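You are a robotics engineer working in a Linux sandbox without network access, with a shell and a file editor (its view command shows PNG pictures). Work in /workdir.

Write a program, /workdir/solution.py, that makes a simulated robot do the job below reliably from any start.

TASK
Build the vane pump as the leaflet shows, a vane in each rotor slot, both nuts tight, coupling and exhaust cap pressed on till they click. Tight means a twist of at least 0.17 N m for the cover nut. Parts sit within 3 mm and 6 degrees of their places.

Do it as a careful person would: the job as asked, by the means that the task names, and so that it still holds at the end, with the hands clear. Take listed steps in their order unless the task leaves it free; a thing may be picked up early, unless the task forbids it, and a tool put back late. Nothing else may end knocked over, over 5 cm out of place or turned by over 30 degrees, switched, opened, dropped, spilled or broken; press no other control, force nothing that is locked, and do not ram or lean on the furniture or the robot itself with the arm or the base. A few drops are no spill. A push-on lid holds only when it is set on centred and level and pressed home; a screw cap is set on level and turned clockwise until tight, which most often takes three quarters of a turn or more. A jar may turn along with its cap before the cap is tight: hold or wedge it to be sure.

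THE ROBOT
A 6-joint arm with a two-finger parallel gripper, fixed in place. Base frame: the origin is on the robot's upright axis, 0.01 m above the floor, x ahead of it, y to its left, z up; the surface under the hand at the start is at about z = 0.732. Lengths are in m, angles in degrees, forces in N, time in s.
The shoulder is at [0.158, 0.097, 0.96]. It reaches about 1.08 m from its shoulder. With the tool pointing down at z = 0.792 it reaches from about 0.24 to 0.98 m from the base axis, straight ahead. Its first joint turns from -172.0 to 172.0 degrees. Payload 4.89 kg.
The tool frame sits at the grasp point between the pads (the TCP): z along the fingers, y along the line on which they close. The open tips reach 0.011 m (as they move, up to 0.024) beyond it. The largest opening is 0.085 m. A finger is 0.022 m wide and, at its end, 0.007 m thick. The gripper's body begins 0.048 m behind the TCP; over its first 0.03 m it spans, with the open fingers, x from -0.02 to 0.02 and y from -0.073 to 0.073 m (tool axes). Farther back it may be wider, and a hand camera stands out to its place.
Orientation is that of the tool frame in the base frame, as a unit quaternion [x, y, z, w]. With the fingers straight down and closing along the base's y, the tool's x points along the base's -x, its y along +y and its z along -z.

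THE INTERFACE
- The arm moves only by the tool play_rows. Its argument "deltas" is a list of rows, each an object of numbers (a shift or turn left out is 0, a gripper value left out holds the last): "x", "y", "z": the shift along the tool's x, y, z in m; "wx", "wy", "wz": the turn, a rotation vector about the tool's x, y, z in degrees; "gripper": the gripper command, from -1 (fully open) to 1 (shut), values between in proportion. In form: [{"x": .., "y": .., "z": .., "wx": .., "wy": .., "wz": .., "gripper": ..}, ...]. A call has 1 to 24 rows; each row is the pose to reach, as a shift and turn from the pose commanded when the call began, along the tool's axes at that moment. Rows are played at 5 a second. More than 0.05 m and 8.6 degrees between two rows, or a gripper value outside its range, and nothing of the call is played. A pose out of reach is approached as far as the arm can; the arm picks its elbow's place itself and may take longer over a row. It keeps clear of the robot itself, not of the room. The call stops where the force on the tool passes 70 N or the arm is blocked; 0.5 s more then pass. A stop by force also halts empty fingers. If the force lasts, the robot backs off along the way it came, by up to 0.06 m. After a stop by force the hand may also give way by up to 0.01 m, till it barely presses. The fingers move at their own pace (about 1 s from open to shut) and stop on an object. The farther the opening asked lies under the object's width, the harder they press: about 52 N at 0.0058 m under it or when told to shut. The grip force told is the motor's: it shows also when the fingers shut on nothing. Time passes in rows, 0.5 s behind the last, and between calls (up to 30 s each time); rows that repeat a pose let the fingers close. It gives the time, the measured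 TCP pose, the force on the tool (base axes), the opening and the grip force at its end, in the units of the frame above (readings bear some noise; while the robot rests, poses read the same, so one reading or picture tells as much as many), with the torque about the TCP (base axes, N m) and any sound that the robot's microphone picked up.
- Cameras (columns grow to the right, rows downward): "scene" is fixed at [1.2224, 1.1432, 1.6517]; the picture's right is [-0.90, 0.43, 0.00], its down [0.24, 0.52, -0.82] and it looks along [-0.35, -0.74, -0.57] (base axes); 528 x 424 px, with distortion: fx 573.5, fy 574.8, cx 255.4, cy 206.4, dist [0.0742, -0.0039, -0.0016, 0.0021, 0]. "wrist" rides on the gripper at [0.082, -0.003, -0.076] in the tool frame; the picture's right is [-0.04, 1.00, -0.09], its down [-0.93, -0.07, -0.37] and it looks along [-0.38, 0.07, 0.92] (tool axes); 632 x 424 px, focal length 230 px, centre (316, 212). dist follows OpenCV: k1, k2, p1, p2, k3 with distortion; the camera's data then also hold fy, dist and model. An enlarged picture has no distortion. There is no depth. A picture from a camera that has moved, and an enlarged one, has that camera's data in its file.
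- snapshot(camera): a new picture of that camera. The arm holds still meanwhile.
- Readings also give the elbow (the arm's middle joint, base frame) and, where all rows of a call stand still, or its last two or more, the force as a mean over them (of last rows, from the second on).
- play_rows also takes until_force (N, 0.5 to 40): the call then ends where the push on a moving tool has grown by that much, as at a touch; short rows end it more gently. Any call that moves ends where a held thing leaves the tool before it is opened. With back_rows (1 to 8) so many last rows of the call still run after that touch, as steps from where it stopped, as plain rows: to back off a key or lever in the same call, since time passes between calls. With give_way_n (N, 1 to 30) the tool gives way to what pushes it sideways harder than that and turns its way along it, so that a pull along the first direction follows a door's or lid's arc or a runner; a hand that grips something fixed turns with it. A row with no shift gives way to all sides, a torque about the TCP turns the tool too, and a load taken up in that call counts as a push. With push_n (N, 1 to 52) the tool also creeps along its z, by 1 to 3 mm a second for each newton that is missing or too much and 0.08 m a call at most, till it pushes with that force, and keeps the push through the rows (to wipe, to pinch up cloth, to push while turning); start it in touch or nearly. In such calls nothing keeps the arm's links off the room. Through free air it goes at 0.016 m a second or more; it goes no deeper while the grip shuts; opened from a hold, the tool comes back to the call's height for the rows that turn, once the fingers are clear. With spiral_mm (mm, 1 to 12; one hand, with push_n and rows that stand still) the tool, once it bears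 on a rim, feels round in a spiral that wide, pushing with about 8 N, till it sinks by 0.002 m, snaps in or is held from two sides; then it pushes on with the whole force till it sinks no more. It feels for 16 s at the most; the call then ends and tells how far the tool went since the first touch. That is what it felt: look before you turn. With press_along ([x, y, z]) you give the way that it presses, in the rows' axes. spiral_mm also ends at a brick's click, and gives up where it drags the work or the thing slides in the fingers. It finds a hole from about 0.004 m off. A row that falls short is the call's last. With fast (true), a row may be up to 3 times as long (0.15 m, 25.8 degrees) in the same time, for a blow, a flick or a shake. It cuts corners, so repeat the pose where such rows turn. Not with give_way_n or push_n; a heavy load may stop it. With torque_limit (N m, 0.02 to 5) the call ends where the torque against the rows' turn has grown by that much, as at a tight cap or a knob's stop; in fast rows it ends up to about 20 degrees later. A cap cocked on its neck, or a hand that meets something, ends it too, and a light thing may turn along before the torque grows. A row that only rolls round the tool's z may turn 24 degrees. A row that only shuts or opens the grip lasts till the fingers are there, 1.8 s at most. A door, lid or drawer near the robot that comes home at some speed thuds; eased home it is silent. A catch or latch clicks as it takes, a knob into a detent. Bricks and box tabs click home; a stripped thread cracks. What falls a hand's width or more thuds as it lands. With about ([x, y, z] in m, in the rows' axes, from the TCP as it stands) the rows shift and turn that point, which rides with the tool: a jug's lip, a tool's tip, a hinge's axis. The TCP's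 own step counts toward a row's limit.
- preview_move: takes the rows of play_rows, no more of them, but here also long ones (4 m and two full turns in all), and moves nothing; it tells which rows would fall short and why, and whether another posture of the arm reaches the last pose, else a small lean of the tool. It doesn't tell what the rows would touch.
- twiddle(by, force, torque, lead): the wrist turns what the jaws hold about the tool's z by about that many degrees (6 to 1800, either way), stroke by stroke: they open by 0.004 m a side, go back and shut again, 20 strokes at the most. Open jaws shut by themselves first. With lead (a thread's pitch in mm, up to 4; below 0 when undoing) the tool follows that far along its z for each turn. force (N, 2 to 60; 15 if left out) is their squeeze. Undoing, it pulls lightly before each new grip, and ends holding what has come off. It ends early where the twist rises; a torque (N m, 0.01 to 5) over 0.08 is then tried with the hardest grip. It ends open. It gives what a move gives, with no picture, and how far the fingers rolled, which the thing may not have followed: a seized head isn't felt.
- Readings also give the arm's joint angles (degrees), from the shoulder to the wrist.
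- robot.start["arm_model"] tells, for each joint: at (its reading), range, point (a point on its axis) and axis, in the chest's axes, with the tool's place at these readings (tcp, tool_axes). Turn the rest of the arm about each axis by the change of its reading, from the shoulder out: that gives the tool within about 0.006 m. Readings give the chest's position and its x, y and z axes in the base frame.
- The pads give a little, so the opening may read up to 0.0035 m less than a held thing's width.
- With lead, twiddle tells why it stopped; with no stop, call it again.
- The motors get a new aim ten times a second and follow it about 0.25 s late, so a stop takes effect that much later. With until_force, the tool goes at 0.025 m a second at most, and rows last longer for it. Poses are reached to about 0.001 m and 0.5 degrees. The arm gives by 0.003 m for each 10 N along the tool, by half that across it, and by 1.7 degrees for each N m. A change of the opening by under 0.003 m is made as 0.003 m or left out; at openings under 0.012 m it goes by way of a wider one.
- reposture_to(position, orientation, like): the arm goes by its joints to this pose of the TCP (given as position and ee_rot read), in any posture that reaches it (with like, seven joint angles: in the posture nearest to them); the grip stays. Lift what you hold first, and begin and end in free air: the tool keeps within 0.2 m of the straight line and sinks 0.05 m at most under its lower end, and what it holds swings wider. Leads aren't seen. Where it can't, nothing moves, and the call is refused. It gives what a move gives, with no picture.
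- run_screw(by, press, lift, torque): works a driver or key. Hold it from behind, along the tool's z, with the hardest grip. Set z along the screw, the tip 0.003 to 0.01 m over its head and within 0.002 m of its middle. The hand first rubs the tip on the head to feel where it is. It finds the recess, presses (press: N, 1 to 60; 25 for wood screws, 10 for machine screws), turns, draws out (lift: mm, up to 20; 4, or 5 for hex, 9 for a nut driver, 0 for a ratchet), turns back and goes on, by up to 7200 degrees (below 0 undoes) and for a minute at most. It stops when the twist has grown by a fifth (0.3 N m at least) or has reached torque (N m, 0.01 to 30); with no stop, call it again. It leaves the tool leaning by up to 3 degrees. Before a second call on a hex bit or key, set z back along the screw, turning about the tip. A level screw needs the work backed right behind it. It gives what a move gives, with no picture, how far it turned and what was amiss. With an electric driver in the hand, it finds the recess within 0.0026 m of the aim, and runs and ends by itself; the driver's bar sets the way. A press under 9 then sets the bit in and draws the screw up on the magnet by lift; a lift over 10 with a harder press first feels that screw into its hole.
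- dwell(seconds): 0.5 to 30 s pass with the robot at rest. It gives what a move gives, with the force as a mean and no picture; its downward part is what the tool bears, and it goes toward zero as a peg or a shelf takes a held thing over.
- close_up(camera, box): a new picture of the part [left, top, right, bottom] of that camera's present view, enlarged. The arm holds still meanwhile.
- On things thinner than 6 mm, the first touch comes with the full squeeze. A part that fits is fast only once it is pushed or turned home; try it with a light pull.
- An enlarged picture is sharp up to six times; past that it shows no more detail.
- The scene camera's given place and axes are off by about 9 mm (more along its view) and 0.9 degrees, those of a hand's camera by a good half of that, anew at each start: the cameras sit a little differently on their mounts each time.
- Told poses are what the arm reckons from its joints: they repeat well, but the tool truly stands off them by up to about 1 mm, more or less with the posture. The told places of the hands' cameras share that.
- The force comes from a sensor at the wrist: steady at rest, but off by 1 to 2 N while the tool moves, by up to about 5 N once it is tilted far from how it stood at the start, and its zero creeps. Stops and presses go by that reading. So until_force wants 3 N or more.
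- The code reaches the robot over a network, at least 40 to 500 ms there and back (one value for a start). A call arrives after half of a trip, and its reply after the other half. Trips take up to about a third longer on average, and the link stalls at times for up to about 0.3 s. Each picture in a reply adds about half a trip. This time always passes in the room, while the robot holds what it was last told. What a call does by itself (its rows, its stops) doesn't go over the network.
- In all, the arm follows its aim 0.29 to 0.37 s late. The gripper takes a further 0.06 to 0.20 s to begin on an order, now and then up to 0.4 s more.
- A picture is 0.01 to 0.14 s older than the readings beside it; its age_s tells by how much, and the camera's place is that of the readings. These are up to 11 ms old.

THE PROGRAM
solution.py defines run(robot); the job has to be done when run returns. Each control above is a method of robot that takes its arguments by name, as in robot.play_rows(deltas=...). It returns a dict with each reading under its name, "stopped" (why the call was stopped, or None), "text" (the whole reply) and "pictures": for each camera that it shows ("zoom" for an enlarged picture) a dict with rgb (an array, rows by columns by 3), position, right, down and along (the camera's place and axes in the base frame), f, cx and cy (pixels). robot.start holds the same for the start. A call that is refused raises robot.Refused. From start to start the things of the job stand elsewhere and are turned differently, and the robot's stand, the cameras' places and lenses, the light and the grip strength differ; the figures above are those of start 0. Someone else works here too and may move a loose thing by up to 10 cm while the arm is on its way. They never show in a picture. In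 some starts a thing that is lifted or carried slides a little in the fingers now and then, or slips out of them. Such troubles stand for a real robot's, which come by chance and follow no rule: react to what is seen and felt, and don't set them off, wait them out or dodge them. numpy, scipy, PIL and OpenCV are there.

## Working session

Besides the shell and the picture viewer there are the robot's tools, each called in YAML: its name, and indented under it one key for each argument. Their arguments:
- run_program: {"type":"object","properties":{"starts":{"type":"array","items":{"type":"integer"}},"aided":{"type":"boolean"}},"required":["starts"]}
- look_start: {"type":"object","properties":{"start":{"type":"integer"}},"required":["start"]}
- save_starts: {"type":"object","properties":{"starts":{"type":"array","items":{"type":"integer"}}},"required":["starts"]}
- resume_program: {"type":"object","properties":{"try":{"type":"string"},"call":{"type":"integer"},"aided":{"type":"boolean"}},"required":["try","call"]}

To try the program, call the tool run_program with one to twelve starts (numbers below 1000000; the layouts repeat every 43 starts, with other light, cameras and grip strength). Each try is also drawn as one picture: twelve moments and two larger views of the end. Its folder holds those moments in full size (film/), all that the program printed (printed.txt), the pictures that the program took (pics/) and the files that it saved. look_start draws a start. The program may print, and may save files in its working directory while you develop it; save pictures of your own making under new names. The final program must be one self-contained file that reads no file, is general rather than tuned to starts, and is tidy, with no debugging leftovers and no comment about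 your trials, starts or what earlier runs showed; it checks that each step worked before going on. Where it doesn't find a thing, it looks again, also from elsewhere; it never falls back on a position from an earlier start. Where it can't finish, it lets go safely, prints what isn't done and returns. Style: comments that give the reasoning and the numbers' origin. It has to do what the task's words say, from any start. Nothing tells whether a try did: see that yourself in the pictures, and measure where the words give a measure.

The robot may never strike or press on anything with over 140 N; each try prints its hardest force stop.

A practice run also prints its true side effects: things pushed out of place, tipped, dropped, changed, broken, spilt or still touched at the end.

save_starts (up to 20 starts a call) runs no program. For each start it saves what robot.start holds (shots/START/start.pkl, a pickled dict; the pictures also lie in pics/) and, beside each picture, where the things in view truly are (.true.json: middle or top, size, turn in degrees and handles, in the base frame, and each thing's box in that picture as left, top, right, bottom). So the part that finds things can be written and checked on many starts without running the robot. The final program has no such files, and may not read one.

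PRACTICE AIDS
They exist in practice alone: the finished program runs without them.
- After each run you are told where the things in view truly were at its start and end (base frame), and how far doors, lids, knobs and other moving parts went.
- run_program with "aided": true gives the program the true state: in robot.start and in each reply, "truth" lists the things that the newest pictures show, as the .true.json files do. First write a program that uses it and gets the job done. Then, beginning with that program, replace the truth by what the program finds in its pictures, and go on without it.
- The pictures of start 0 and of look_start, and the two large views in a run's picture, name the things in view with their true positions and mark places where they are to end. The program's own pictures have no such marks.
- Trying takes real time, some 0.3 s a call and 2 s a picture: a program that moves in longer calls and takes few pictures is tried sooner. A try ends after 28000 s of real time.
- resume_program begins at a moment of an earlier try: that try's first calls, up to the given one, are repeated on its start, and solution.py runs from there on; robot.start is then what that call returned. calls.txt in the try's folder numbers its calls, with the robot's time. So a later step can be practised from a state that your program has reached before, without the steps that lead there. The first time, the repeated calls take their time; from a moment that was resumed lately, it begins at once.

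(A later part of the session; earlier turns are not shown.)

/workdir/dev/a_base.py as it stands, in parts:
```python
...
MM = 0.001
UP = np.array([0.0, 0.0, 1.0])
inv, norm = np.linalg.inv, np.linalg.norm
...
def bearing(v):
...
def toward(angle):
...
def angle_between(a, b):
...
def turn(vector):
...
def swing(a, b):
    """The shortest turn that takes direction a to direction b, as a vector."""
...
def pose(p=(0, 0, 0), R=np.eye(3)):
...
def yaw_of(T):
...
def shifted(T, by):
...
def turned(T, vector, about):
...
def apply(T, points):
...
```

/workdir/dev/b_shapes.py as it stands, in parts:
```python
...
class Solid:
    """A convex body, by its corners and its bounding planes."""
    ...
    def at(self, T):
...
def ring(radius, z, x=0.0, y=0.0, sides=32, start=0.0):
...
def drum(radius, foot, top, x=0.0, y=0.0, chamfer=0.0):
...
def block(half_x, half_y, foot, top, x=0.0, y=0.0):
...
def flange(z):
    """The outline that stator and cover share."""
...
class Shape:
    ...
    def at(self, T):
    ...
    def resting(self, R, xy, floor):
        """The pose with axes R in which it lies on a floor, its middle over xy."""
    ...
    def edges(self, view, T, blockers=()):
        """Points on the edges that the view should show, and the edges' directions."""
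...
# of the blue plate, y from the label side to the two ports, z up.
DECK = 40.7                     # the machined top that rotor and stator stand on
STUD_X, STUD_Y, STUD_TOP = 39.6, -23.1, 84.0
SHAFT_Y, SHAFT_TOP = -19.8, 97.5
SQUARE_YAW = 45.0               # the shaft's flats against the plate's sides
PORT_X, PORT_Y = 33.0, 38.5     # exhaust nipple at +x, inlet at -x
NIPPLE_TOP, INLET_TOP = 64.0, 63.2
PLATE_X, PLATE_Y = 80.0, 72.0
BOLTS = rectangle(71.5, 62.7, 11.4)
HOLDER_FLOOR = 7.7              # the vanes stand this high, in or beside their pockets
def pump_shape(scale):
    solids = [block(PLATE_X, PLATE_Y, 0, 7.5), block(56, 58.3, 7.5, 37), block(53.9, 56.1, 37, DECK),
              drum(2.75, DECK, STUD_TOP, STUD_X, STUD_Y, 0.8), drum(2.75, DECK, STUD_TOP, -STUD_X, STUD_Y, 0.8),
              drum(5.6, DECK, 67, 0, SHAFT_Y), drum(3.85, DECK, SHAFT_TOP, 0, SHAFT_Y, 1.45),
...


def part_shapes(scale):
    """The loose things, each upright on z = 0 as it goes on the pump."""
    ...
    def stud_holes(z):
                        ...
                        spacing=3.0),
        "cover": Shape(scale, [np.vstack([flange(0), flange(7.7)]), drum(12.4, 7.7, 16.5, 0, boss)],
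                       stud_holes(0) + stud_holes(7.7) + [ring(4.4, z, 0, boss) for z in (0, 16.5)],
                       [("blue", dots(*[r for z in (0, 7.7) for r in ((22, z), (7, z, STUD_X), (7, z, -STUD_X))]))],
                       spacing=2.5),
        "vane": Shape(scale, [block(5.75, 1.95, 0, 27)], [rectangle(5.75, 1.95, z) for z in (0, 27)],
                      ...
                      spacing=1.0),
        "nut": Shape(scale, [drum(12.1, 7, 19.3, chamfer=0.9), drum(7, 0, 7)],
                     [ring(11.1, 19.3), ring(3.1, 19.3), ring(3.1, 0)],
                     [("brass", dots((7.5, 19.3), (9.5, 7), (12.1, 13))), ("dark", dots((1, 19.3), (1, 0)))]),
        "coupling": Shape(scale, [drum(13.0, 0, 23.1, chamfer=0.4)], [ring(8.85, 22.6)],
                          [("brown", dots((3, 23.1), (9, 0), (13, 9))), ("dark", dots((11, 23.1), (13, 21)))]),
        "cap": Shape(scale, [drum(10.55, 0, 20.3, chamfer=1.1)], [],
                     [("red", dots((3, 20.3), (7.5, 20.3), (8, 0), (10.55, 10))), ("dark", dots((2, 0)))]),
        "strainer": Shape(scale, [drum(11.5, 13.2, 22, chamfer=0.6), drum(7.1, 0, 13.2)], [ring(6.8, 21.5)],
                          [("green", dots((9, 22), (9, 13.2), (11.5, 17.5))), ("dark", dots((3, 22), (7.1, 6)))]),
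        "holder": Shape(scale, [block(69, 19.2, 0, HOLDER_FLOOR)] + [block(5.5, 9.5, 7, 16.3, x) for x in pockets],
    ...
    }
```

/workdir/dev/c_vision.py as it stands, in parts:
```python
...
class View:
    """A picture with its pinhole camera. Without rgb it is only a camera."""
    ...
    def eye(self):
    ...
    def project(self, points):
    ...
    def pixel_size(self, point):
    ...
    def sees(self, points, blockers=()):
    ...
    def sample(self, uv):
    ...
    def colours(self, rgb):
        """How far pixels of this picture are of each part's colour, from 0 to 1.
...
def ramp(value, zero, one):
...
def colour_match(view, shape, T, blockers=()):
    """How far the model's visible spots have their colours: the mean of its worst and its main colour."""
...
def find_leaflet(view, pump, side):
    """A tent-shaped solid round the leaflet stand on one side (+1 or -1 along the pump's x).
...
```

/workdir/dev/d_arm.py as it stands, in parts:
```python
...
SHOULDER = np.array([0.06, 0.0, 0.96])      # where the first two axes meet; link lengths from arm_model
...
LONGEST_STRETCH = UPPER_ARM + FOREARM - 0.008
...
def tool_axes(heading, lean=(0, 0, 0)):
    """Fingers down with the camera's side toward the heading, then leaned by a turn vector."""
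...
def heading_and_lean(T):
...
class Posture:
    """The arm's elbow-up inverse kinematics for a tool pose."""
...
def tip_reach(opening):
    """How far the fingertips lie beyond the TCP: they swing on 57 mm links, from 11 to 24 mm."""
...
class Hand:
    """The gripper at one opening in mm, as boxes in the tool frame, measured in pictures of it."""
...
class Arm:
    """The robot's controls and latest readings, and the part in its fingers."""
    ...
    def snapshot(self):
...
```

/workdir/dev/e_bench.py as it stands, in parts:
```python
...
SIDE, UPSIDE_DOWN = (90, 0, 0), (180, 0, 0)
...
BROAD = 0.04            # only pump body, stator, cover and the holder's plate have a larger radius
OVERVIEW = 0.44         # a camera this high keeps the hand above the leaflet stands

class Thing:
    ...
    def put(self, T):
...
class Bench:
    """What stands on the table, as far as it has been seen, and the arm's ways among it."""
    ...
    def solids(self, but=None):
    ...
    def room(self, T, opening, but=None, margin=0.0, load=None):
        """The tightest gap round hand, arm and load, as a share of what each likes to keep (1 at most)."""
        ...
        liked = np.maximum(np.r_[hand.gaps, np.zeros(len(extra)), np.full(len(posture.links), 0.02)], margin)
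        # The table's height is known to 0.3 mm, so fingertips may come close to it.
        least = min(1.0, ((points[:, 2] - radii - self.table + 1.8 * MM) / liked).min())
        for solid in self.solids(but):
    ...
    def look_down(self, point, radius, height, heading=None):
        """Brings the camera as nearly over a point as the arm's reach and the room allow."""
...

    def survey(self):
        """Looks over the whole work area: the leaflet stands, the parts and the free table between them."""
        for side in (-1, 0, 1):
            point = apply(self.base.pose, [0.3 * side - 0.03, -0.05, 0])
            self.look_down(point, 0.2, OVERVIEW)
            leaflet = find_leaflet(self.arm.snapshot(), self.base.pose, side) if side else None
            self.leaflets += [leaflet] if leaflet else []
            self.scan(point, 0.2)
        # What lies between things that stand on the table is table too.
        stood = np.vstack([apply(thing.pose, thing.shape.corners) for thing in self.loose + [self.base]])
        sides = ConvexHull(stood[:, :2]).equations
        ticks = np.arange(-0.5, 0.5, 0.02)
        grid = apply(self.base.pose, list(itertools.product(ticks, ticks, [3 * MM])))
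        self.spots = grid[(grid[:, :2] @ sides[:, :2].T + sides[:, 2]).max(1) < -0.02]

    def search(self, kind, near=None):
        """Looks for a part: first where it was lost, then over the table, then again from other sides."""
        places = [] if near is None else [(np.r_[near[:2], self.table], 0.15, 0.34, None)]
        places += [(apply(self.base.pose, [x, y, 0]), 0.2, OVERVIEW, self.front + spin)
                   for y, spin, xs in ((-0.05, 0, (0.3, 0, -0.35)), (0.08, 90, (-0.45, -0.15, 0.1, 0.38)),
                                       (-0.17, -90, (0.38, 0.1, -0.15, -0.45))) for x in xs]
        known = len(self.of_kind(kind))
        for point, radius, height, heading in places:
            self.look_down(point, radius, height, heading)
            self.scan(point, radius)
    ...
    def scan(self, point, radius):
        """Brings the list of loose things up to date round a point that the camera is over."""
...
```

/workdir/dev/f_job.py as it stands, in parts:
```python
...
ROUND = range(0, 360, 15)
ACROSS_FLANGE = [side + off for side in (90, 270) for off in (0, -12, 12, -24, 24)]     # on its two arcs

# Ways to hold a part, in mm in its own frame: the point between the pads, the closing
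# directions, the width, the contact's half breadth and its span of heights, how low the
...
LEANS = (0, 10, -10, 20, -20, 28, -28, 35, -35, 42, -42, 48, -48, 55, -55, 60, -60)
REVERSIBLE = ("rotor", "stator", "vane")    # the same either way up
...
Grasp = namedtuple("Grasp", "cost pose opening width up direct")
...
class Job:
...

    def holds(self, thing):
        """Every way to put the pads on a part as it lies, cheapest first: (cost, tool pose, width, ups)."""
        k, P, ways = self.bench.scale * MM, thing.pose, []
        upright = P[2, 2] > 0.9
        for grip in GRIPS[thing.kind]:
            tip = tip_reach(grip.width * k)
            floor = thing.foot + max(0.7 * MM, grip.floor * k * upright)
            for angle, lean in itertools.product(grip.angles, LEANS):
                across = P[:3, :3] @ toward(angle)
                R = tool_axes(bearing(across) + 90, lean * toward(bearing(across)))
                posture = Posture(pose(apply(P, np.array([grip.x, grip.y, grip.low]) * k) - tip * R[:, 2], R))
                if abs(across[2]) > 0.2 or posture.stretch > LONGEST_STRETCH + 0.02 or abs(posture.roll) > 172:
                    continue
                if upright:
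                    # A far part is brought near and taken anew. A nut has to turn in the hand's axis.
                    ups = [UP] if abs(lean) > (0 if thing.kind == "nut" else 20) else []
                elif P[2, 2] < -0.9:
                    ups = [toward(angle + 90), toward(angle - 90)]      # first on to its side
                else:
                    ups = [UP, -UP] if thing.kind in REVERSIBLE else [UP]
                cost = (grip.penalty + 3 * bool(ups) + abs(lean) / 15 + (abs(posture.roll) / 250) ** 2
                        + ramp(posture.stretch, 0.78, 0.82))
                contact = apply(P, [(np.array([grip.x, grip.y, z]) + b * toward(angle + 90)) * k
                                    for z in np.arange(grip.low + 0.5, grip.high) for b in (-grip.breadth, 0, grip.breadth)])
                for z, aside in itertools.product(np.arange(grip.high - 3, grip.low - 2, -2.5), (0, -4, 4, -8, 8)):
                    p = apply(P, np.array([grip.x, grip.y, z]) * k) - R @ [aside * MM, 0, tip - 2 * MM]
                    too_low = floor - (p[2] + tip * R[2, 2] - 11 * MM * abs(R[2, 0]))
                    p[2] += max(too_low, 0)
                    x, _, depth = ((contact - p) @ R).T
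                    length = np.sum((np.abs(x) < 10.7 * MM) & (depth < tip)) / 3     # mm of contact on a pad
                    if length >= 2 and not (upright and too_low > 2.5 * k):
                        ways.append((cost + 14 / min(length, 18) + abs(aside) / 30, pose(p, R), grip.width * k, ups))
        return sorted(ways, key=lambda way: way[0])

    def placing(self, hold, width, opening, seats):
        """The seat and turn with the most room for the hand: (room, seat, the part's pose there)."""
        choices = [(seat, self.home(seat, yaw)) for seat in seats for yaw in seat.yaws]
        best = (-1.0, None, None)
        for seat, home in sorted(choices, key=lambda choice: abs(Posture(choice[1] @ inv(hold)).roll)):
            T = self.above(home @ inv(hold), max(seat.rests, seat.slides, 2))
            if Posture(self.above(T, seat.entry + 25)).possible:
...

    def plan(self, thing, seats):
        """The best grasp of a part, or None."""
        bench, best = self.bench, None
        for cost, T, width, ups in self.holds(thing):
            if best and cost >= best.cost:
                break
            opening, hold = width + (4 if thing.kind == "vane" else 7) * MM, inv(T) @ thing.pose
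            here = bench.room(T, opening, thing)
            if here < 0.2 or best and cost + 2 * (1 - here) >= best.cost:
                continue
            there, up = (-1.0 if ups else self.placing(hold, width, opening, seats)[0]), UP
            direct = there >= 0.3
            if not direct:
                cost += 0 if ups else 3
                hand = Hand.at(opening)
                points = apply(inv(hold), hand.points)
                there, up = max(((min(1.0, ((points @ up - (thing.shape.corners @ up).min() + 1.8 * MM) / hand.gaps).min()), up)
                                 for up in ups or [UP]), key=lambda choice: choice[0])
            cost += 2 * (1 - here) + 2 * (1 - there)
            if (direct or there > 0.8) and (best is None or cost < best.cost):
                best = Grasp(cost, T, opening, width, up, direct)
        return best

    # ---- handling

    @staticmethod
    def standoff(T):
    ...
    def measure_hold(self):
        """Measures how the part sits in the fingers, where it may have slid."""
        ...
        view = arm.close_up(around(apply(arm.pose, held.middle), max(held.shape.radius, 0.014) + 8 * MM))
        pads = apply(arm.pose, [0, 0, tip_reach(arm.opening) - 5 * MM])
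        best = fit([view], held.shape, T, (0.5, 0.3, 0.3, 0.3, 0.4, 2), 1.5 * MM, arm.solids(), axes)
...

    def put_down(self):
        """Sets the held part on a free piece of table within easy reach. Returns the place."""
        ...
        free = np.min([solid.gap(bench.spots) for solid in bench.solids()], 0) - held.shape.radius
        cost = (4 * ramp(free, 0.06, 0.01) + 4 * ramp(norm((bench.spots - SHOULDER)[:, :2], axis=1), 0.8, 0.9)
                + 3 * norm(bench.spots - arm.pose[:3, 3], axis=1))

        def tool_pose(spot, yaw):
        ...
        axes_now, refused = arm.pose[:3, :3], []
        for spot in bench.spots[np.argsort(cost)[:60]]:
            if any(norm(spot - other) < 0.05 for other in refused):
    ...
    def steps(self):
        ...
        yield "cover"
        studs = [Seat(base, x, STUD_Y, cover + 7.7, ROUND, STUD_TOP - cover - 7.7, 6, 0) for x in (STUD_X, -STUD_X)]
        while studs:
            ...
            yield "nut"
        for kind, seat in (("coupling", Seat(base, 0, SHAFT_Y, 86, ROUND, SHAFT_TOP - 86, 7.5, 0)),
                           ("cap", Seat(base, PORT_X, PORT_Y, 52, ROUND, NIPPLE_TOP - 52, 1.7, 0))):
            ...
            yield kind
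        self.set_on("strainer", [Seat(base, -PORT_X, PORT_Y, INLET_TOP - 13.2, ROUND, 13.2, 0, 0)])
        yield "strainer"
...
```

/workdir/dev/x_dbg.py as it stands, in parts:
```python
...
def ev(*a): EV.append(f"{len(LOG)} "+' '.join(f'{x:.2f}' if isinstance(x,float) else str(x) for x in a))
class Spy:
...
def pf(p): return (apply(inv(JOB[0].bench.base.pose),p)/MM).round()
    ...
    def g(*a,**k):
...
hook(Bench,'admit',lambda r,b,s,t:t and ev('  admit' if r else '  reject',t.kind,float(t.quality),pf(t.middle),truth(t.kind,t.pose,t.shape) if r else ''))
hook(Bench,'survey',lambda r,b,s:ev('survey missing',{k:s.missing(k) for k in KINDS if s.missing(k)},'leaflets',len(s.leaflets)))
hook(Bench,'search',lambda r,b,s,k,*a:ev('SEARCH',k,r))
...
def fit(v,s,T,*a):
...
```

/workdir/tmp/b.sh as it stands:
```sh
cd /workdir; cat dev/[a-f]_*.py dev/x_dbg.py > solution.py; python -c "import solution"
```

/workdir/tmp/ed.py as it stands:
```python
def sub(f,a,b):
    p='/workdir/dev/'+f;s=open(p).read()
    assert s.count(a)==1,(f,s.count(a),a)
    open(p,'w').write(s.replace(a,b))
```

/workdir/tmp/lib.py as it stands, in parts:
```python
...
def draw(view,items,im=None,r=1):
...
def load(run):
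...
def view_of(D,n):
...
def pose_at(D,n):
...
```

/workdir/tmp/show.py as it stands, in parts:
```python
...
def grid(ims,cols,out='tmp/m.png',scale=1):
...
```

```bash
cd /workdir && python - <<'EOF'
import sys; sys.path[:0]=['tmp']
from lib import *
D=load('020_start1');ims=[]
print([ (apply(inv(D['B']),c)/MM).round().tolist() for c in D['leaflets']])
for n,l in enumerate(D['log'],1):
    if l['call']=='snapshot' and l['tag']=='survey' or n==310:
        v=view_of(D,n);P=np.vstack([np.linspace(c[i],c[j],60) for c in D['leaflets'] for i,j in ((0,1),(1,2),(3,4),(4,5),(0,3),(1,4),(2,5))])
        ims.append(draw(v,[(P,(255,0,255))]))
grid(ims,3,scale=0.85)
EOF
```

```text
[[[-465.0, 139.0, 0.0], [-469.0, 239.0, 292.0], [-472.0, 349.0, 0.0], [85.0, 158.0, 0.0], [81.0, 258.0, 292.0], [77.0, 368.0, 0.0]], [[-85.0, 152.0, 0.0], [-85.0, 252.0, 292.0], [-85.0, 362.0, 0.0], [467.0, 152.0, 0.0], [467.0, 252.0, 292.0], [467.0, 362.0, 0.0]]]
```

View /workdir/tmp/m.png

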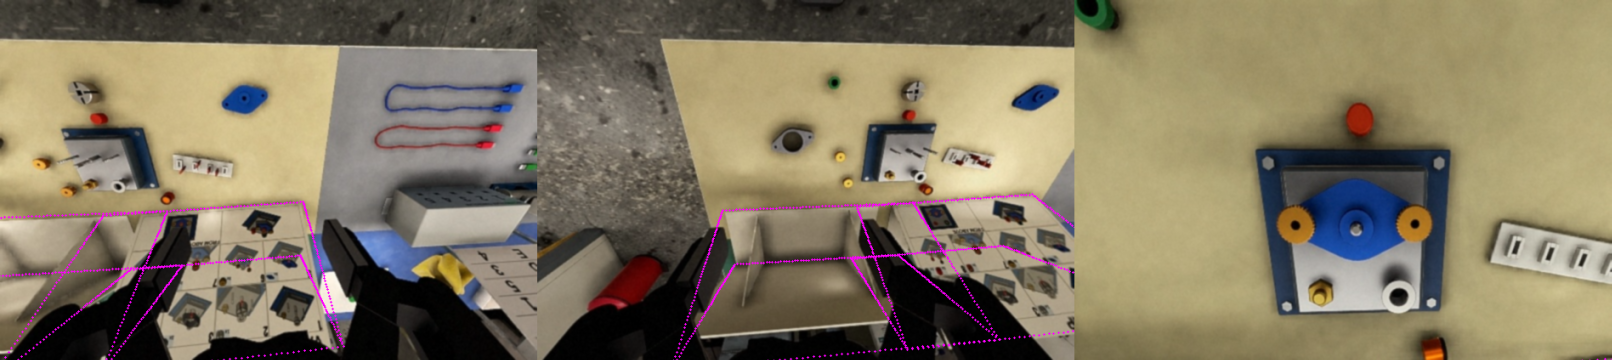

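```bash
cd /workdir && cat > tmp/e1.py <<'EOF'
from ed import sub
f='b_shapes.py'
sub(f,'DECK = 40.7 ','DECK = 40.3 ');sub(f,'-23.1, 84.0','-23.1, 83.6');sub(f,'-19.8, 97.5','-19.8, 97.1');sub(f,'64.0, 63.2','63.6, 62.8');sub(f,'62.7, 11.4)','62.7, 11.0)')
sub(f,'block(PLATE_X, PLATE_Y, 0, 7.5), block(56, 58.3, 7.5, 37)','block(PLATE_X, PLATE_Y, 0, 7), block(56, 58.3, 7, 37)')
sub(f,'[drum(13.0, 0, 23.1, chamfer=0.4)], [ring(8.85, 22.6)]','[drum(12.9, 0, 23.1, chamfer=0.4)], [ring(8.7, 23.1), ring(13, 20.3)]')
sub(f,'[drum(10.55, 0, 20.3, chamfer=1.1)], [],','[drum(10.5, 0, 20.3, chamfer=1.1)], [ring(9.4, 20.3), ring(10.5, 19.2)],')
sub(f,'(10.55, 10)','(10.5, 10)')
sub(f,'''[drum(11.5, 13.2, 22, chamfer=0.6), drum(7.1, 0, 13.2)], [ring(6.8, 21.5)],
''','''[drum(11.3, 13.2, 22, chamfer=0.3), drum(7.1, 0, 13.2)],
                          [ring(6.5, 22), ring(11, 22)],
''')
sub(f,'drum(12.1, 7, 19.3, chamfer=0.9), drum(7, 0, 7)','drum(12.1, 7.7, 19.3, chamfer=0.9), drum(7, 0, 7.7)');sub(f,'(9.5, 7)','(9.5, 7.7)')
f='f_job.py'
sub(f,'cover + 7.7, ROUND, STUD_TOP - cover - 7.7, 6, 0)','cover + 8.3, ROUND, STUD_TOP - cover - 8.3, 5.5, 0)')
sub(f,'SHAFT_Y, 86, ROUND, SHAFT_TOP - 86,','SHAFT_Y, 85.6, ROUND, SHAFT_TOP - 85.6,')
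sub(f,'INLET_TOP - 13.2, ROUND, 13.2,','INLET_TOP - 13, ROUND, 13,')
s=open('/workdir/dev/f_job.py').read()
a=s.index('# Ways to hold a part');b=s.index('LEANS =')
s=s[:a]+'''# Ways to hold a part, in mm: a frame in the part, the closing directions round that frame's z, the
# width, the contact's half breadth and its span along z, how low the fingertips may come on the
# upright part, and a penalty for a second choice.
Grip = namedtuple("Grip", "frame angles width breadth low high floor penalty")


def by_the_ends(length, radius):
    """The grip for a round part that has rolled into a corner."""
    return Grip(pose(UP * length / 2, turn(SIDE).T), (90, 270), length, radius / 2, -radius, radius, 0, 1)


GRIPS = {
    "rotor": [Grip(pose(), (0, 90, 180, 270), 38.1, 0, 1, 26, 6, 0), Grip(pose(), ROUND, 38.4, 0, 1, 26, 6, 0.3),
              by_the_ends(27.2, 16)],
    # Out at the arm's limit only a grip on the wall, one finger in the bore, may lean the right way.
    "stator": [Grip(pose(), ACROSS_FLANGE, 55.8, 0, 0, 27, 6, 0)]
              + [Grip(pose([x, 0, 0]), (0, 180), 30, 0, 12, 27, 13, 2) for x in (35.3, -35.3)],
    "cover": [Grip(pose(), ACROSS_FLANGE, 55.8, 0, 0, 7.7, 0, 0),
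              Grip(pose([0, 3.3, 0]), ROUND, 24.8, 0, 7.7, 16.5, 8.5, 0.5)],
    "vane": [Grip(pose(), (90, 270), 3.9, 5, 0, 27, 12, 0), Grip(pose(), (0, 180), 11.5, 1.6, 0, 27, 12, 0),
             Grip(pose([0, 0, 13.5], turn((0, 90, 0)).T), (0, 180), 27, 1.6, -5.5, 5.5, 0, 1), by_the_ends(27, 2)],
    "nut": [Grip(pose(), ROUND, 24.2, 0, 8, 19, 6, 0), by_the_ends(19.3, 6)],
    "coupling": [Grip(pose(), ROUND, 25.7, 0, 0, 23, 5, 0), by_the_ends(23.1, 11)],
    "cap": [Grip(pose(), ROUND, 20.7, 0, 0, 20, 4, 0), by_the_ends(20.3, 9)],
    "strainer": [Grip(pose(), ROUND, 22.5, 0, 13, 22, 14.5, 0), by_the_ends(22, 6)],
}
'''+s[b:]
a=s.index('    def holds(self');b=s.index('    def placing(self')
s=s[:a]+'''    def holds(self, thing):
        """Every way to put the pads on a part as it lies, cheapest first: (cost, tool pose, width, up).

        up is None if the part may go straight to its seat. Otherwise it is to be put down
        first, with that direction of its own pointing up.
        """
        k, top, ways = self.bench.scale * MM, thing.pose[2, :3], []
        upright, rolls = top[2] > 0.9, abs(top[2]) < 0.9 and thing.kind != "vane"
        for grip in GRIPS[thing.kind]:
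            P, tip = thing.pose @ pose(grip.frame[:3, 3] * k, grip.frame[:3, :3]), tip_reach(grip.width * k)
            for angle, lean in itertools.product(grip.angles, LEANS):
                across = P[:3, :3] @ toward(angle)
                if abs(across[2]) > (0.55 if rolls else 0.2):
                    continue
                R = turn(across * lean) @ turn(swing(toward(bearing(across)), across)) @ tool_axes(bearing(across) + 90)
                posture = Posture(pose(apply(P, UP * grip.low * k) - tip * R[:, 2], R))
                if posture.stretch > LONGEST_STRETCH + 0.02 or abs(posture.roll) > 172:
                    continue
                if upright:     # a far part is brought near and taken anew; a nut has to turn about the tool's z
                    ups = [(3, UP)] if abs(lean) > (0 if thing.kind == "nut" else 20) else [(0, None)]
                elif top[2] < -0.9:     # first on to its side
                    ups = [(3, toward(angle + 90)), (3, toward(angle - 90)), (9, top)]
                else:
                    ups = [(3, UP), (9, top)] + [(3, -UP)] * (thing.kind in REVERSIBLE)
                cost = (grip.penalty + angle_between(R[:, 2], -UP) / 15 + (abs(posture.roll) / 250) ** 2
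                        + ramp(posture.stretch, 0.78, 0.82))
                contact = apply(P, [(UP * z + b * toward(angle + 90)) * k for z in np.arange(grip.low + 0.5, grip.high)
                                    for b in (-grip.breadth, 0, grip.breadth)])
                # The lowest corner of the open fingertips, against the TCP.
                corner = tip * R[2, 2] - 11 * MM * abs(R[2, 0]) - (grip.width / 2 + 10) * k * abs(R[2, 1])
                lowest = thing.foot + max(0.7 * MM, grip.floor * k * upright) - corner
                for z, aside in itertools.product(np.arange(grip.high - 3, grip.low - 2, -2.5), (0, -4, 4, -8, 8)):
                    p = apply(P, UP * z * k) - R @ [aside * MM, 0, tip - 2 * MM]
                    too_low = max(lowest - p[2], 0)
                    p += (UP - across * across[2]) * too_low / (1 - across[2] ** 2)
                    x, _, depth = ((contact - p) @ R).T
                    length = np.sum((np.abs(x) < 10.7 * MM) & (depth < tip)) / 3     # mm of contact on a pad
                    if length >= 2 and not (upright and too_low > 2.5 * k):
                        ways += [(cost + extra + 14 / min(length, 18) + abs(aside) / 30, pose(p, R), grip.width * k, up)
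                                 for extra, up in ups]
        return sorted(ways, key=lambda way: way[0])

'''+s[b:]
a=s.index('    def plan(self');b=s.index('    # ---- handling')
s=s[:a]+'''    def plan(self, thing, seats):
        """The best grasp of a part, or None."""
        def room_over_table(up):
            hand = Hand.at(opening)
            heights = apply(inv(hold), hand.points) @ up - (thing.shape.corners @ up).min()
            return min(1.0, ((heights + TABLE_ALLOWANCE) / hand.gaps).min())

        best = None
        for cost, T, width, up in self.holds(thing):
            if best and cost >= best.cost:
                break
            opening, hold = width + (4 if thing.kind == "vane" else 7) * MM, inv(T) @ thing.pose
            there = room_over_table(UP if up is None else up)
            here = self.bench.room(T, opening, thing) if there > 0.8 else 0
            cost += 2 * (1 - here)
            if here < 0.2 or best and cost >= best.cost:
                continue
            if up is None:
                at_seat = self.placing(hold, width, opening, seats)[0]
                cost, there, up = (cost, at_seat, None) if at_seat >= 0.3 else (cost + 3, there, UP)
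            cost += 2 * (1 - there)
            if best is None or cost < best.cost:
                best = Grasp(cost, T, opening, width, UP if up is None else up, up is None)
        return best

'''+s[b:]
a=s.index('        pads = apply(arm.pose, [0, 0');b=s.index('    def put_down(self')
s=s[:a]+'''        pads, fingers = apply(arm.pose, [0, 0, tip_reach(arm.opening) - 5 * MM]), arm.solids()

        def judged(start, spread, reach):
            seen, share = fit([view], held.shape, start, spread, reach, fingers, axes)
            # The larger a slide, the more clearly it has to show.
            doubt = (norm(apply(seen, held.shape.middle) - apply(T, held.shape.middle)) / (60 * MM)
                     + angle_between(seen[:3, 2], T[:3, 2]) / 100)
            return share * (0.5 + colour_match(view, held.shape, seen, fingers) / 2) - doubt, seen

        fits = [judged(T, (0.5, 0.3, 0.3, 0.3, 0.4, 2), 1.5 * MM)]
        for shift, pitch in itertools.product((0, -3, 3, 6), (0, -8, 8)):
            start = shifted(turned(T, axes[:, 1] * pitch, pads), axes @ [0.7, 0, 0.7] * shift * MM)
            merit, seen = judged(start, (3, 0.3, 3, 1, 6, 6), 3 * MM)
            fits.append((merit - 0.06, seen))
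        held.put(inv(arm.pose) @ max(fits, key=lambda found: found[0])[1])

'''+s[b:]
open('/workdir/dev/f_job.py','w').write(s)
sub(f,'''        cost = (4 * ramp(free, 0.06, 0.01) + 4 * ramp(norm((bench.spots - SHOULDER)[:, :2], axis=1), 0.8, 0.9)
                + 3 * norm(bench.spots - arm.pose[:3, 3], axis=1))
''','''        cost = (4 * ramp(free, 0.09, 0) + ramp(norm((bench.spots - SHOULDER)[:, :2], axis=1), 0.72, EASY_REACH)
                + 3 * norm(bench.spots - arm.pose[:3, 3], axis=1))
        order = np.argsort(cost)
''')
sub(f,'bench.spots[np.argsort(cost)[:60]]','bench.spots[order[free[order] > 5 * MM][:60]]')
f='e_bench.py'
sub(f,'''        # The table's height is known to 0.3 mm, so fingertips may come close to it.
''','')
sub(f,'self.table + 1.8 * MM)','self.table + TABLE_ALLOWANCE)')
sub(f,'OVERVIEW = 0.44 ','''EASY_REACH = 0.86       # the hand points straight down up to 0.92 from the shoulder's axis
TABLE_ALLOWANCE = 1.8 * MM      # the table's height is known to 0.3 mm, so fingertips may come this much closer to it
OVERVIEW = 0.44 ''')
s=open('/workdir/dev/e_bench.py').read()
a=s.index('    def survey(self');b=s.index('    def search(self')
s=s[:a]+'''    def survey(self):
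        """Looks over the whole work area: the leaflet stands, the parts and the free table between them."""
        ticks = np.arange(-0.5, 0.5, 0.02)
        grid = apply(self.base.pose, list(itertools.product(ticks, ticks, [3 * MM])))
        bare = np.zeros(len(grid), bool)
        for side in (-1, 0, 1):
            point = apply(self.base.pose, [0.3 * side - 0.03, -0.05, 0])
            for spin in (0, 60 * side, -60 * side):
                self.look_down(point, 0.2, OVERVIEW, self.front + spin)
                view = self.arm.snapshot()
                leaflet = find_leaflet(view, self.base.pose, side) if side else None
                if leaflet or not side:
                    break
            self.leaflets += [leaflet] if leaflet else []
            patches = grid[:, None] + np.vstack([ring(0.03, 0, sides=6), ring(0.07, 0, sides=12)])
            bare |= ((view.colours(view.sample(view.project(patches)))["table"] > 0.5) & view.sees(patches)).all(1)
            self.scan(point, 0.2)
        # What lies between bare patches and things that stand on the table is table too.
        known = np.vstack([grid[bare]] + [thing.middle + ring(MM, 0, sides=3) for thing in self.loose + [self.base]])
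        sides = ConvexHull(known[:, :2]).equations
        inside = bare | ((grid[:, :2] @ sides[:, :2].T + sides[:, 2]).max(1) < -0.03)
        self.spots = grid[inside & (norm((grid - SHOULDER)[:, :2], axis=1) < EASY_REACH)]

'''+s[b:]
open('/workdir/dev/e_bench.py','w').write(s)
sub('x_dbg.py',"'leaflets',len(s.leaflets))","'leaflets',len(s.leaflets),'spots',len(s.spots),pf(s.spots).min(0)[:2],pf(s.spots).max(0)[:2])")
EOF
cd tmp && python e1.py && cd .. && sh tmp/b.sh && cat >> tmp/lib.py <<'EOF'
def fake_job(D,n=None):
    j=Job.__new__(Job);a=j.arm=Arm.__new__(Arm);b=j.bench=Bench(a)
    a.pose,a.opening=pose_at(D,n or len(D['log']));a.aim=a.pose;a.held=None;a.mount=D['mount'];a.mount_error=D['E'];a.sounds=[]
    a.lens=View(np.eye(4),230,[315.5,211.5],[632,424])
    b.scale=D['s'];b.shapes=part_shapes(b.scale);b.base=Thing('base',pump_shape(b.scale),D['B']);b.table=D['B'][2,3];b.front=yaw_of(D['B'])-90
    b.leaflets=[Solid(c) for c in D['leaflets']];b.loose=[Thing(k,b.shapes[k],T) for k,T in D['loose']];b.fitted=[Thing(k,b.shapes[k],T) for k,T in D['fitted']]
    return j
EOF
cat > tmp/t_hold.py <<'EOF'
import sys; sys.path[:0]=['tmp']
from lib import *
rng=np.random.default_rng(0);res={}
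for run in sorted(sum((glob.glob('runs/'+a) for a in sys.argv[1:]),[])):
    D=load(run[5:])
    for n,l in enumerate(D['log'],1):
        if l.get('kind') and l['kind']!='vane' and len(res.get(l['kind'],[]))<6:
            j=fake_job(D,n);v=view_of(D,n);j.arm.close_up=lambda p:v;sh=j.bench.shapes[l['kind']];row=[]
            for dx,dz,p in ((0,0,0),(0,-4,0),(2,-2,6),(-2,-3,-10)):
                H=shifted(turned(l['H0'],[0,p,0],np.array([0,0,.018])),np.array([dx,0,dz])*MM)
                j.arm.held=Thing(l['kind'],sh,H);j.measure_hold();h=j.arm.held.pose
                row+=[(h-l['H0'])[0,3]/MM,(h-l['H0'])[2,3]/MM,angle_between(h[:3,2],l['H0'][:3,2])]
            res.setdefault(l['kind'],[]).append(row)
np.set_printoptions(precision=1)
for k,r in res.items(): print(k);print(np.array(r))
EOF
python tmp/t_hold.py '019_*' '020_*'
python - <<'EOF'
import sys; sys.path[:0]=['tmp']
from lib import *
D=load('020_start1');j=fake_job(D);b=j.bench;sh=b.shapes['coupling']
for y in (119,135):
  t=Thing('coupling',sh,sh.resting(D['B'][:3,:3]@turn(UP*95)@turn(SIDE),apply(D['B'],[-.078,y*MM,0]),b.table));b.loose.append(t)
  t0=time.time();g=j.plan(t,[]);print(time.time()-t0,g and (g.cost,heading_and_lean(g.pose),g.width,g.up));b.loose.remove(t)
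EOF
```

```text
rotor
[[-0.2 -0.1  0.3 -0.1 -0.1  0.4 -0.1 -0.1  0.4 -0.2 -0.   0.3]
 [-0.1  0.   0.2 -0.  -0.   0.3 -0.  -0.   0.4 -0.1  0.   0.3]
 [-0.1  0.3  0.2 -0.2  0.4  0.3 -0.2  0.4  0.3 -0.2  0.4  0.3]
 [-0.3 -0.1  0.2 -0.3 -0.1  0.3 -0.3 -0.1  0.3 -0.3 -0.1  0.3]
 [-0.5 -0.2  0.2 -0.5 -0.2  0.4 -0.5 -0.2  0.5 -0.5 -0.2  0.4]
 [ 0.1 -0.1  0.2  0.3 -0.2  0.4  0.3 -0.2  0.4  0.3 -0.2  0.3]]
stator
[[ 0.2  0.1  0.1  0.2  0.   0.2  0.2  0.   0.2  0.2  0.1  0.1]
 [-0.2  0.1  0.1 -0.3  0.2  0.1 -0.3  0.2  0.1 -0.3  0.3  0.1]
 [ 0.   0.1  0.1  0.   0.1  0.2  0.   0.1  0.2  0.   0.1  0.2]
 [-0.   0.1  0.1 -0.1  0.2  0.2 -0.1  0.2  0.2 -0.1  0.2  0.3]
 [-0.3 -0.2  0.1 -0.2 -0.4  0.2 -0.2 -0.4  0.2 -0.2 -0.3  0.2]
 [-0.3 -0.1  0.  -0.3 -0.2  0.1 -0.3 -0.2  0.1 -0.3 -0.2  0.1]]
cover
[[ 0.3 -0.7  0.7  0.5 -1.   0.3  0.5 -1.   0.4  0.3 -0.7  0.7]
 [-0.1 -0.2  0.3  0.2 -0.7  0.1  0.2 -0.6  0.1  0.1 -0.4  0.5]
 [ 0.2 -0.8  0.9  0.4 -1.1  0.3  0.4 -1.1  0.3  0.  -0.7  1.6]
 [ 0.1 -0.3  1.2  0.4 -1.   0.3  0.4 -1.   0.3  0.1 -0.2  1.3]
 [-0.  -0.   0.3  0.3 -2.2  0.   0.3 -2.1  0.   0.2 -1.6  0.3]
 [ 0.2 -2.6  0.2  0.7 -3.8  0.4  0.4 -2.9  0.2  0.3 -2.7  0.2]]
nut
[[-0.1 -0.2  0.2  0.8 -1.1  0.2  0.3 -0.8  0.5 -0.4 -0.3  1.2]
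 [ 0.  -0.5  0.2  0.2 -0.7  0.2  0.3 -0.7  0.1  0.  -0.5  0.2]
 [ 0.3  0.1  0.   0.6 -0.1  0.5  0.5 -0.   0.4  0.   0.3  0.2]
 [ 0.1 -0.   0.   0.4 -0.3  0.2  0.4 -0.3  0.2 -0.1  0.1  0.4]
 [-0.1  0.   0.1 -0.   0.1  0.4  0.3 -0.2  0.8 -0.5  0.4  0.3]
 [-0.1 -0.2  0.1  0.4 -0.9  0.3  0.4 -0.9  0.3  0.2 -0.7  0.6]]
coupling
[[-0.2 -0.2  0.2  0.1 -0.9  1.   0.1 -0.9  1.   0.1 -0.8  1. ]
 [-0.2 -0.1  0.2  0.  -0.6  0.6 -0.  -0.7  0.7 -0.  -0.6  0.8]
 [ 0.2 -0.   0.2  0.5 -0.5  0.8  0.5 -0.5  0.7  0.4 -0.4  0.8]
 [ 0.6 -0.9  0.9  0.6 -1.   0.9  0.6 -1.   0.9  0.6 -0.9  0.9]
 [ 0.3 -1.5  0.8  0.3 -1.5  0.9  0.3 -1.5  0.8  0.3 -1.5  0.9]]
cap
[[-0.5 -0.2  0.1  0.3 -0.9  3.7  0.3 -0.9  3.9  0.1 -0.8  3.6]
 [ 0.5  0.2  0.1  0.4  0.1  1.1  3.2 -2.   6.   0.8 -2.3 10. ]
 [ 1.   0.1  3.8  1.2 -0.   4.3  2.9 -1.2  5.9  0.3  0.   1.6]
 [ 0.6 -0.4  4.2  0.7 -0.6  4.2  2.3 -1.5  5.9  0.3 -1.2  2. ]
 [-0.2 -0.1  0.1 -0.1 -0.4  0.9  0.3  0.4  5.8  1.3 -4.4 10.5]]
strainer
[[-0.2 -0.2  0.1  0.  -0.6  1.2  0.4 -0.8  0.1 -0.2 -0.5  1.9]
 [ 0.2 -0.4  1.   0.2 -0.5  1.   0.2 -0.5  1.3  0.  -0.4  1.6]
 [-0.  -0.1  0.   0.2 -0.4  0.3  0.4 -0.6  0.2  0.2 -0.4  0.1]
 [-0.1 -0.   0.  -0.5  0.   1.8  0.1 -0.2  0.1 -0.6  0.2  1.6]
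 [-0.4 -0.3  0.1  0.4 -1.4  0.1  0.5 -1.4  0.2  0.1 -1.2  0.4]]
0.8605334758758545 (np.float64(11.022306555428493), (np.float64(-178.58890423815237), array([ 0., -0.,  0.])), np.float64(0.02361917920779365), array([0., 1., 0.]))
0.8868567943572998 (np.float64(11.444516426638625), (np.float64(-178.58890423815237), array([  0.25, -10.  ,   0.  ])), np.float64(0.02361917920779365), array([0., 1., 0.]))
```

```bash
cd /workdir && python - <<'EOF'
import sys; sys.path[:0]=['tmp']
from lib import *
ims=[]
for run,n in (('020_start0',353),('019_start2',402)):
    D=load(run);S=part_shapes(D['s']);l=D['log'][n-1];v=view_of(D,n);sh=S[l['kind']]
    bl=[s.at(l['T']) for s in Hand.at(l['w']).solids]
    im=np.uint8(255*(v.image/255)**0.6)
    ims.append(draw(v,[(sh.edges(v,l['T']@shifted(l['H0'],-UP*.4*MM),bl)[0],(0,255,0))],im,r=0)[30:390,150:510])
D=load('020_start12');j=fake_job(D,226);v=view_of(D,226);l=D['log'][235];sh=j.bench.shapes['cover']
T=pose_at(D,233)[0]@l['H0']
ims.append(draw(v,[(sh.edges(v,T,j.arm.solids())[0],(0,255,0))],r=1)[30:390,130:490])
grid(ims,3,scale=1.4)
EOF
```

```text
(no output)
```

View /workdir/tmp/m.png

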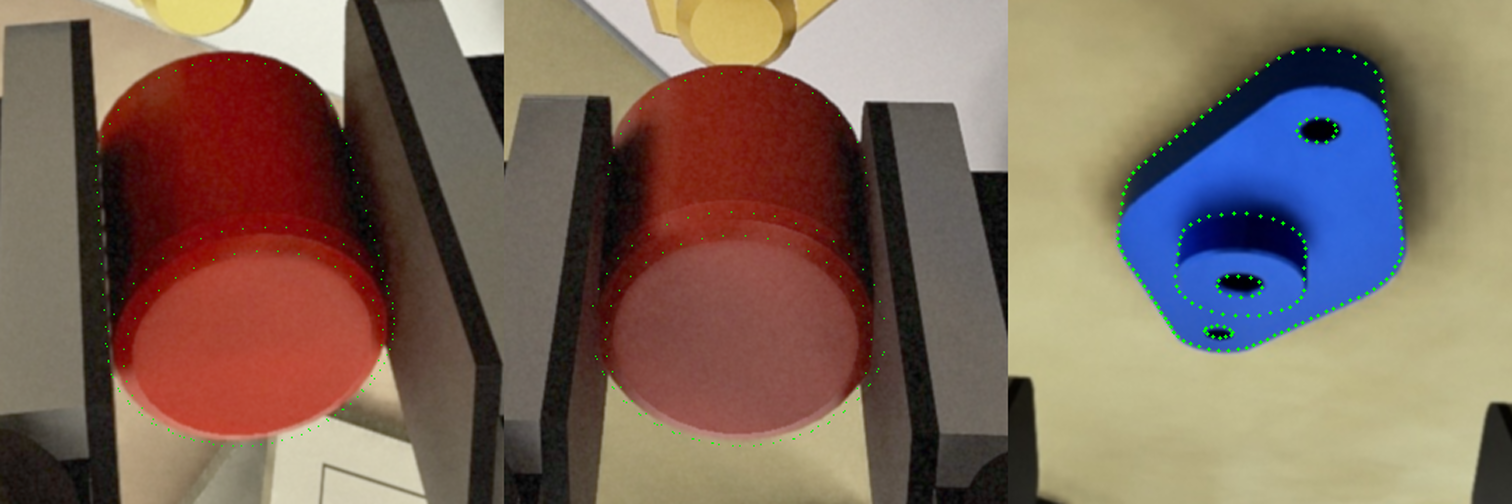

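```bash
cd /workdir && cat > tmp/e1.py <<'EOF'
from ed import sub
f='b_shapes.py'
sub(f,'''[drum(10.5, 0, 20.3, chamfer=1.1)], [ring(9.4, 20.3), ring(10.5, 19.2)],
''','''[np.vstack([ring(10.1, 0.4), drum(10.5, 17.6, 19.3), ring(9.4, 20.3), ring(9.7, 0)])],
                     [ring(9.4, 20.3), ring(10.5, 19.3), ring(10.5, 17.6)],
''')
sub(f,'''                       stud_holes(0) + stud_holes(7.7) + [ring(4.4, z, 0, boss) for z in (0, 16.5)],
''','''                       stud_holes(0) + stud_holes(7.7) + [ring(4.4, z, 0, boss) for z in (0, 16.5)]
                       + [flange(7.7), ring(12.4, 16.5, 0, boss)],
''')
EOF
cd tmp && python e1.py && cd .. && sed -i "s/l\['kind'\]!='vane'/l['kind'] in('cap','cover')/" tmp/t_hold.py && python tmp/t_hold.py '019_*' '020_*'; cp dev/b_shapes.py tmp/b.bak; sed -i 's/\[ring(9.4, 20.3), ring(10.5, 19.3), ring(10.5, 17.6)\]/[ring(9.4, 20.3)]/' dev/b_shapes.py;  python tmp/t_hold.py '019_*' '020_*' | grep -A6 cap
```

```text
cover
[[-0.1 -0.3  0.5  0.3 -0.9  0.4  0.3 -0.9  0.4  0.2 -0.8  0.5]
 [-0.1 -0.2  0.3  0.3 -0.7  0.1  0.2 -0.7  0.1  0.2 -0.6  0.2]
 [ 0.3 -1.   0.5  0.3 -1.1  0.4  0.3 -1.1  0.4  0.2 -0.9  0.7]
 [-0.1 -0.3  0.4  0.5 -1.2  0.2  0.5 -1.1  0.2  0.  -0.1  1.6]
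 [ 0.3 -1.6  1.   0.4 -1.8  0.9  0.4 -1.8  0.9  0.3 -1.6  0.9]
 [ 0.2 -2.6  0.1  0.7 -3.7  0.4  0.3 -2.8  0.1  0.2 -2.6  0.1]]
cap
[[ 0.4 -1.   3.5  0.4 -1.1  3.4  0.5 -1.1  3.6  0.3 -0.9  3.5]
 [ 0.4  0.1  0.1  0.6 -0.1  0.8  3.4 -1.9  6.   0.9 -1.8  6.8]
 [ 0.8  0.3  3.8  0.9 -0.1  3.   0.8  0.3  4.   0.8 -0.   2.8]
 [ 0.2 -0.1  3.9  0.4 -0.5  3.7  0.3 -0.2  4.   0.4 -0.7  2.8]
 [-0.2 -0.1  0.1  0.1  0.3  4.1  2.7 -2.2  6.   0.2 -0.7  0.7]]
cap
[[ 0.4 -1.   3.7  0.5 -1.1  3.6  0.5 -1.1  3.6  0.2 -2.5  6.9]
 [ 0.4  0.2  0.1  0.5  0.9  4.1  3.4 -1.9  6.   0.9 -1.8  6.4]
 [ 0.4  0.1  0.   0.8 -0.6  2.1  1.   0.1  4.1  0.9 -0.8  2.5]
 [ 0.3 -0.2  4.   0.2 -0.1  3.9  0.7 -0.9  3.2  0.2 -1.2  2.4]
 [-0.2 -0.1  0.1  0.5 -1.1  1.   2.8 -2.2  6.   0.9 -2.8  6.3]]
```

```bash
cd /workdir && python - <<'EOF'
import sys; sys.path[:0]=['tmp']
from lib import *
for run in sorted(glob.glob('runs/019_*')+glob.glob('runs/020_*')):
    D=load(run[5:]);S=part_shapes(D['s'])
    for n,l in enumerate(D['log'],1):
        if l.get('kind')=='cap':
            v=view_of(D,n);sh=S['cap'];bl=[s.at(l['T']) for s in Hand.at(l['w']).solids];k=D['s']*MM
            T,q=fit([v],sh,l['T']@l['H0'],(1,0.5,0.3,0,0,0),1.5*MM,bl,l['T'][:3,:3])
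            a0=bearing(apply(inv(T),v.eye));out=[]
            for r,z,c in ((10.1,.4,0),(10.5,17.6,0),(10.5,19.3,0),(9.4,20.3,0),(9.4,20.3,180),(10.5,19.3,135),(10.5,19.3,-135)):
                a=c+a0+np.linspace(-25,25,21);ds=np.arange(-.7,.71,.05)
                P=np.array([[(toward(b)*(r+d)+UP*z)*k for d in ds] for b in a]);pr=v.sample(v.project(apply(T,P))).mean(0)
                g=norm(pr[4:]-pr[:-4],axis=1);out.append(f'{ds[2+g.argmax()]:+.2f}/{g.max():.0f}')
            print(run[5:],n,f'{q:.2f}',(inv(l['T'])@T-l['H0'])[:3,3]/MM,*out,f'{v.pixel_size(T[:3,3])/MM:.2f}')
EOF
```

```text
019_start11 327 0.48 [-1.03  0.1  -0.17] +0.30/84 -0.60/7 +0.60/11 +0.60/2 +0.10/70 -0.50/26 +0.05/80 0.11
019_start2 402 0.54 [0.54 0.25 0.07] -0.15/106 -0.20/1 +0.20/8 +0.30/9 -0.10/32 +0.30/37 -0.35/32 0.12
020_start0 353 0.60 [0.48 0.26 0.06] -0.10/103 +0.05/1 +0.45/6 +0.55/9 -0.10/43 +0.20/20 -0.35/35 0.12
020_start0 363 0.57 [-0.36  0.15 -0.04] -0.05/91 +0.20/1 +0.40/6 +0.50/13 +0.00/43 +0.15/27 -0.25/32 0.12
020_start2 357 0.45 [-0.25  0.17 -0.  ] -0.10/134 -0.60/1 +0.10/13 +0.30/21 +0.10/38 +0.35/25 +0.00/27 0.11
```

```bash
cd /workdir && cat > tmp/e1.py <<'EOF'
from ed import sub
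f='b_shapes.py'
sub(f,'''[np.vstack([ring(10.1, 0.4), drum(10.5, 17.6, 19.3), ring(9.4, 20.3), ring(9.7, 0)])],
                     [ring(9.4, 20.3)],
''','''[np.vstack([ring(9.7, 0), ring(10.1, 0.5), drum(10.5, 17.6, 19.4), ring(9.5, 20.3)])], [],
''')
EOF
cd tmp && python e1.py && cd .. && python tmp/t_hold.py '019_*' '020_*' | grep -A6 cap; sh tmp/b.sh
cat > tmp/ev.sh <<'EOF'
# ev.sh run : only the unusual events
for d in /workdir/runs/$1_*; do echo "== $(basename $d)"; python - $d/events.txt <<'PY'
import sys,re
for l in open(sys.argv[1]):
    l=l.rstrip();w=l.split()
    if len(w)<2: continue
    e=re.search(r'err\[(.*?)\]',l);big=e and max(abs(float(x)) for x in e.group(1).split())>2.6
    t=re.search(r'tilt(\d+)/(\d+)',l);big=big or t and min(abs(int(t[1])-int(t[2])),abs(180-int(t[1])-int(t[2])))>3
    low=w[1] in('measure','seen','admit') and float(w[3])<0.42 and w[2]!='holder'
    h=w[1]=='hold' and max(abs(float(x)) for g in re.findall(r' \[(.*?)\]',l) for x in g.split())>2.2
    odd=re.search(r'RAISE|FAILED|SEARCH|put_down|unseen|slow|direct False|thud|crack|limit|reach|lean [1-9]',l) or w[1]=='survey' and '{} leaflets 2' not in l
    if big and 'holder' not in l or low or odd or h: print(l[:130])
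PY
done
EOF
```

```text
cap
[[-0.5 -0.1  0.   0.4 -1.   2.9  0.6 -0.9  5.3 -0.1 -1.8  6.1]
 [ 0.4  0.1  0.   1.3 -2.   7.9  3.2 -2.   6.   1.6 -3.3 12.3]
 [ 0.4  0.2  0.   0.6  0.2  1.4  1.   0.3  5.   0.1 -0.3  5.8]
 [-0.2 -0.1  0.   0.  -0.2  1.3  0.6 -0.2  5.3 -0.3 -1.3  8.9]
 [-0.1 -0.   0.   1.6 -4.2 10.9  2.8 -2.1  6.   1.3 -4.4 13. ]]
```

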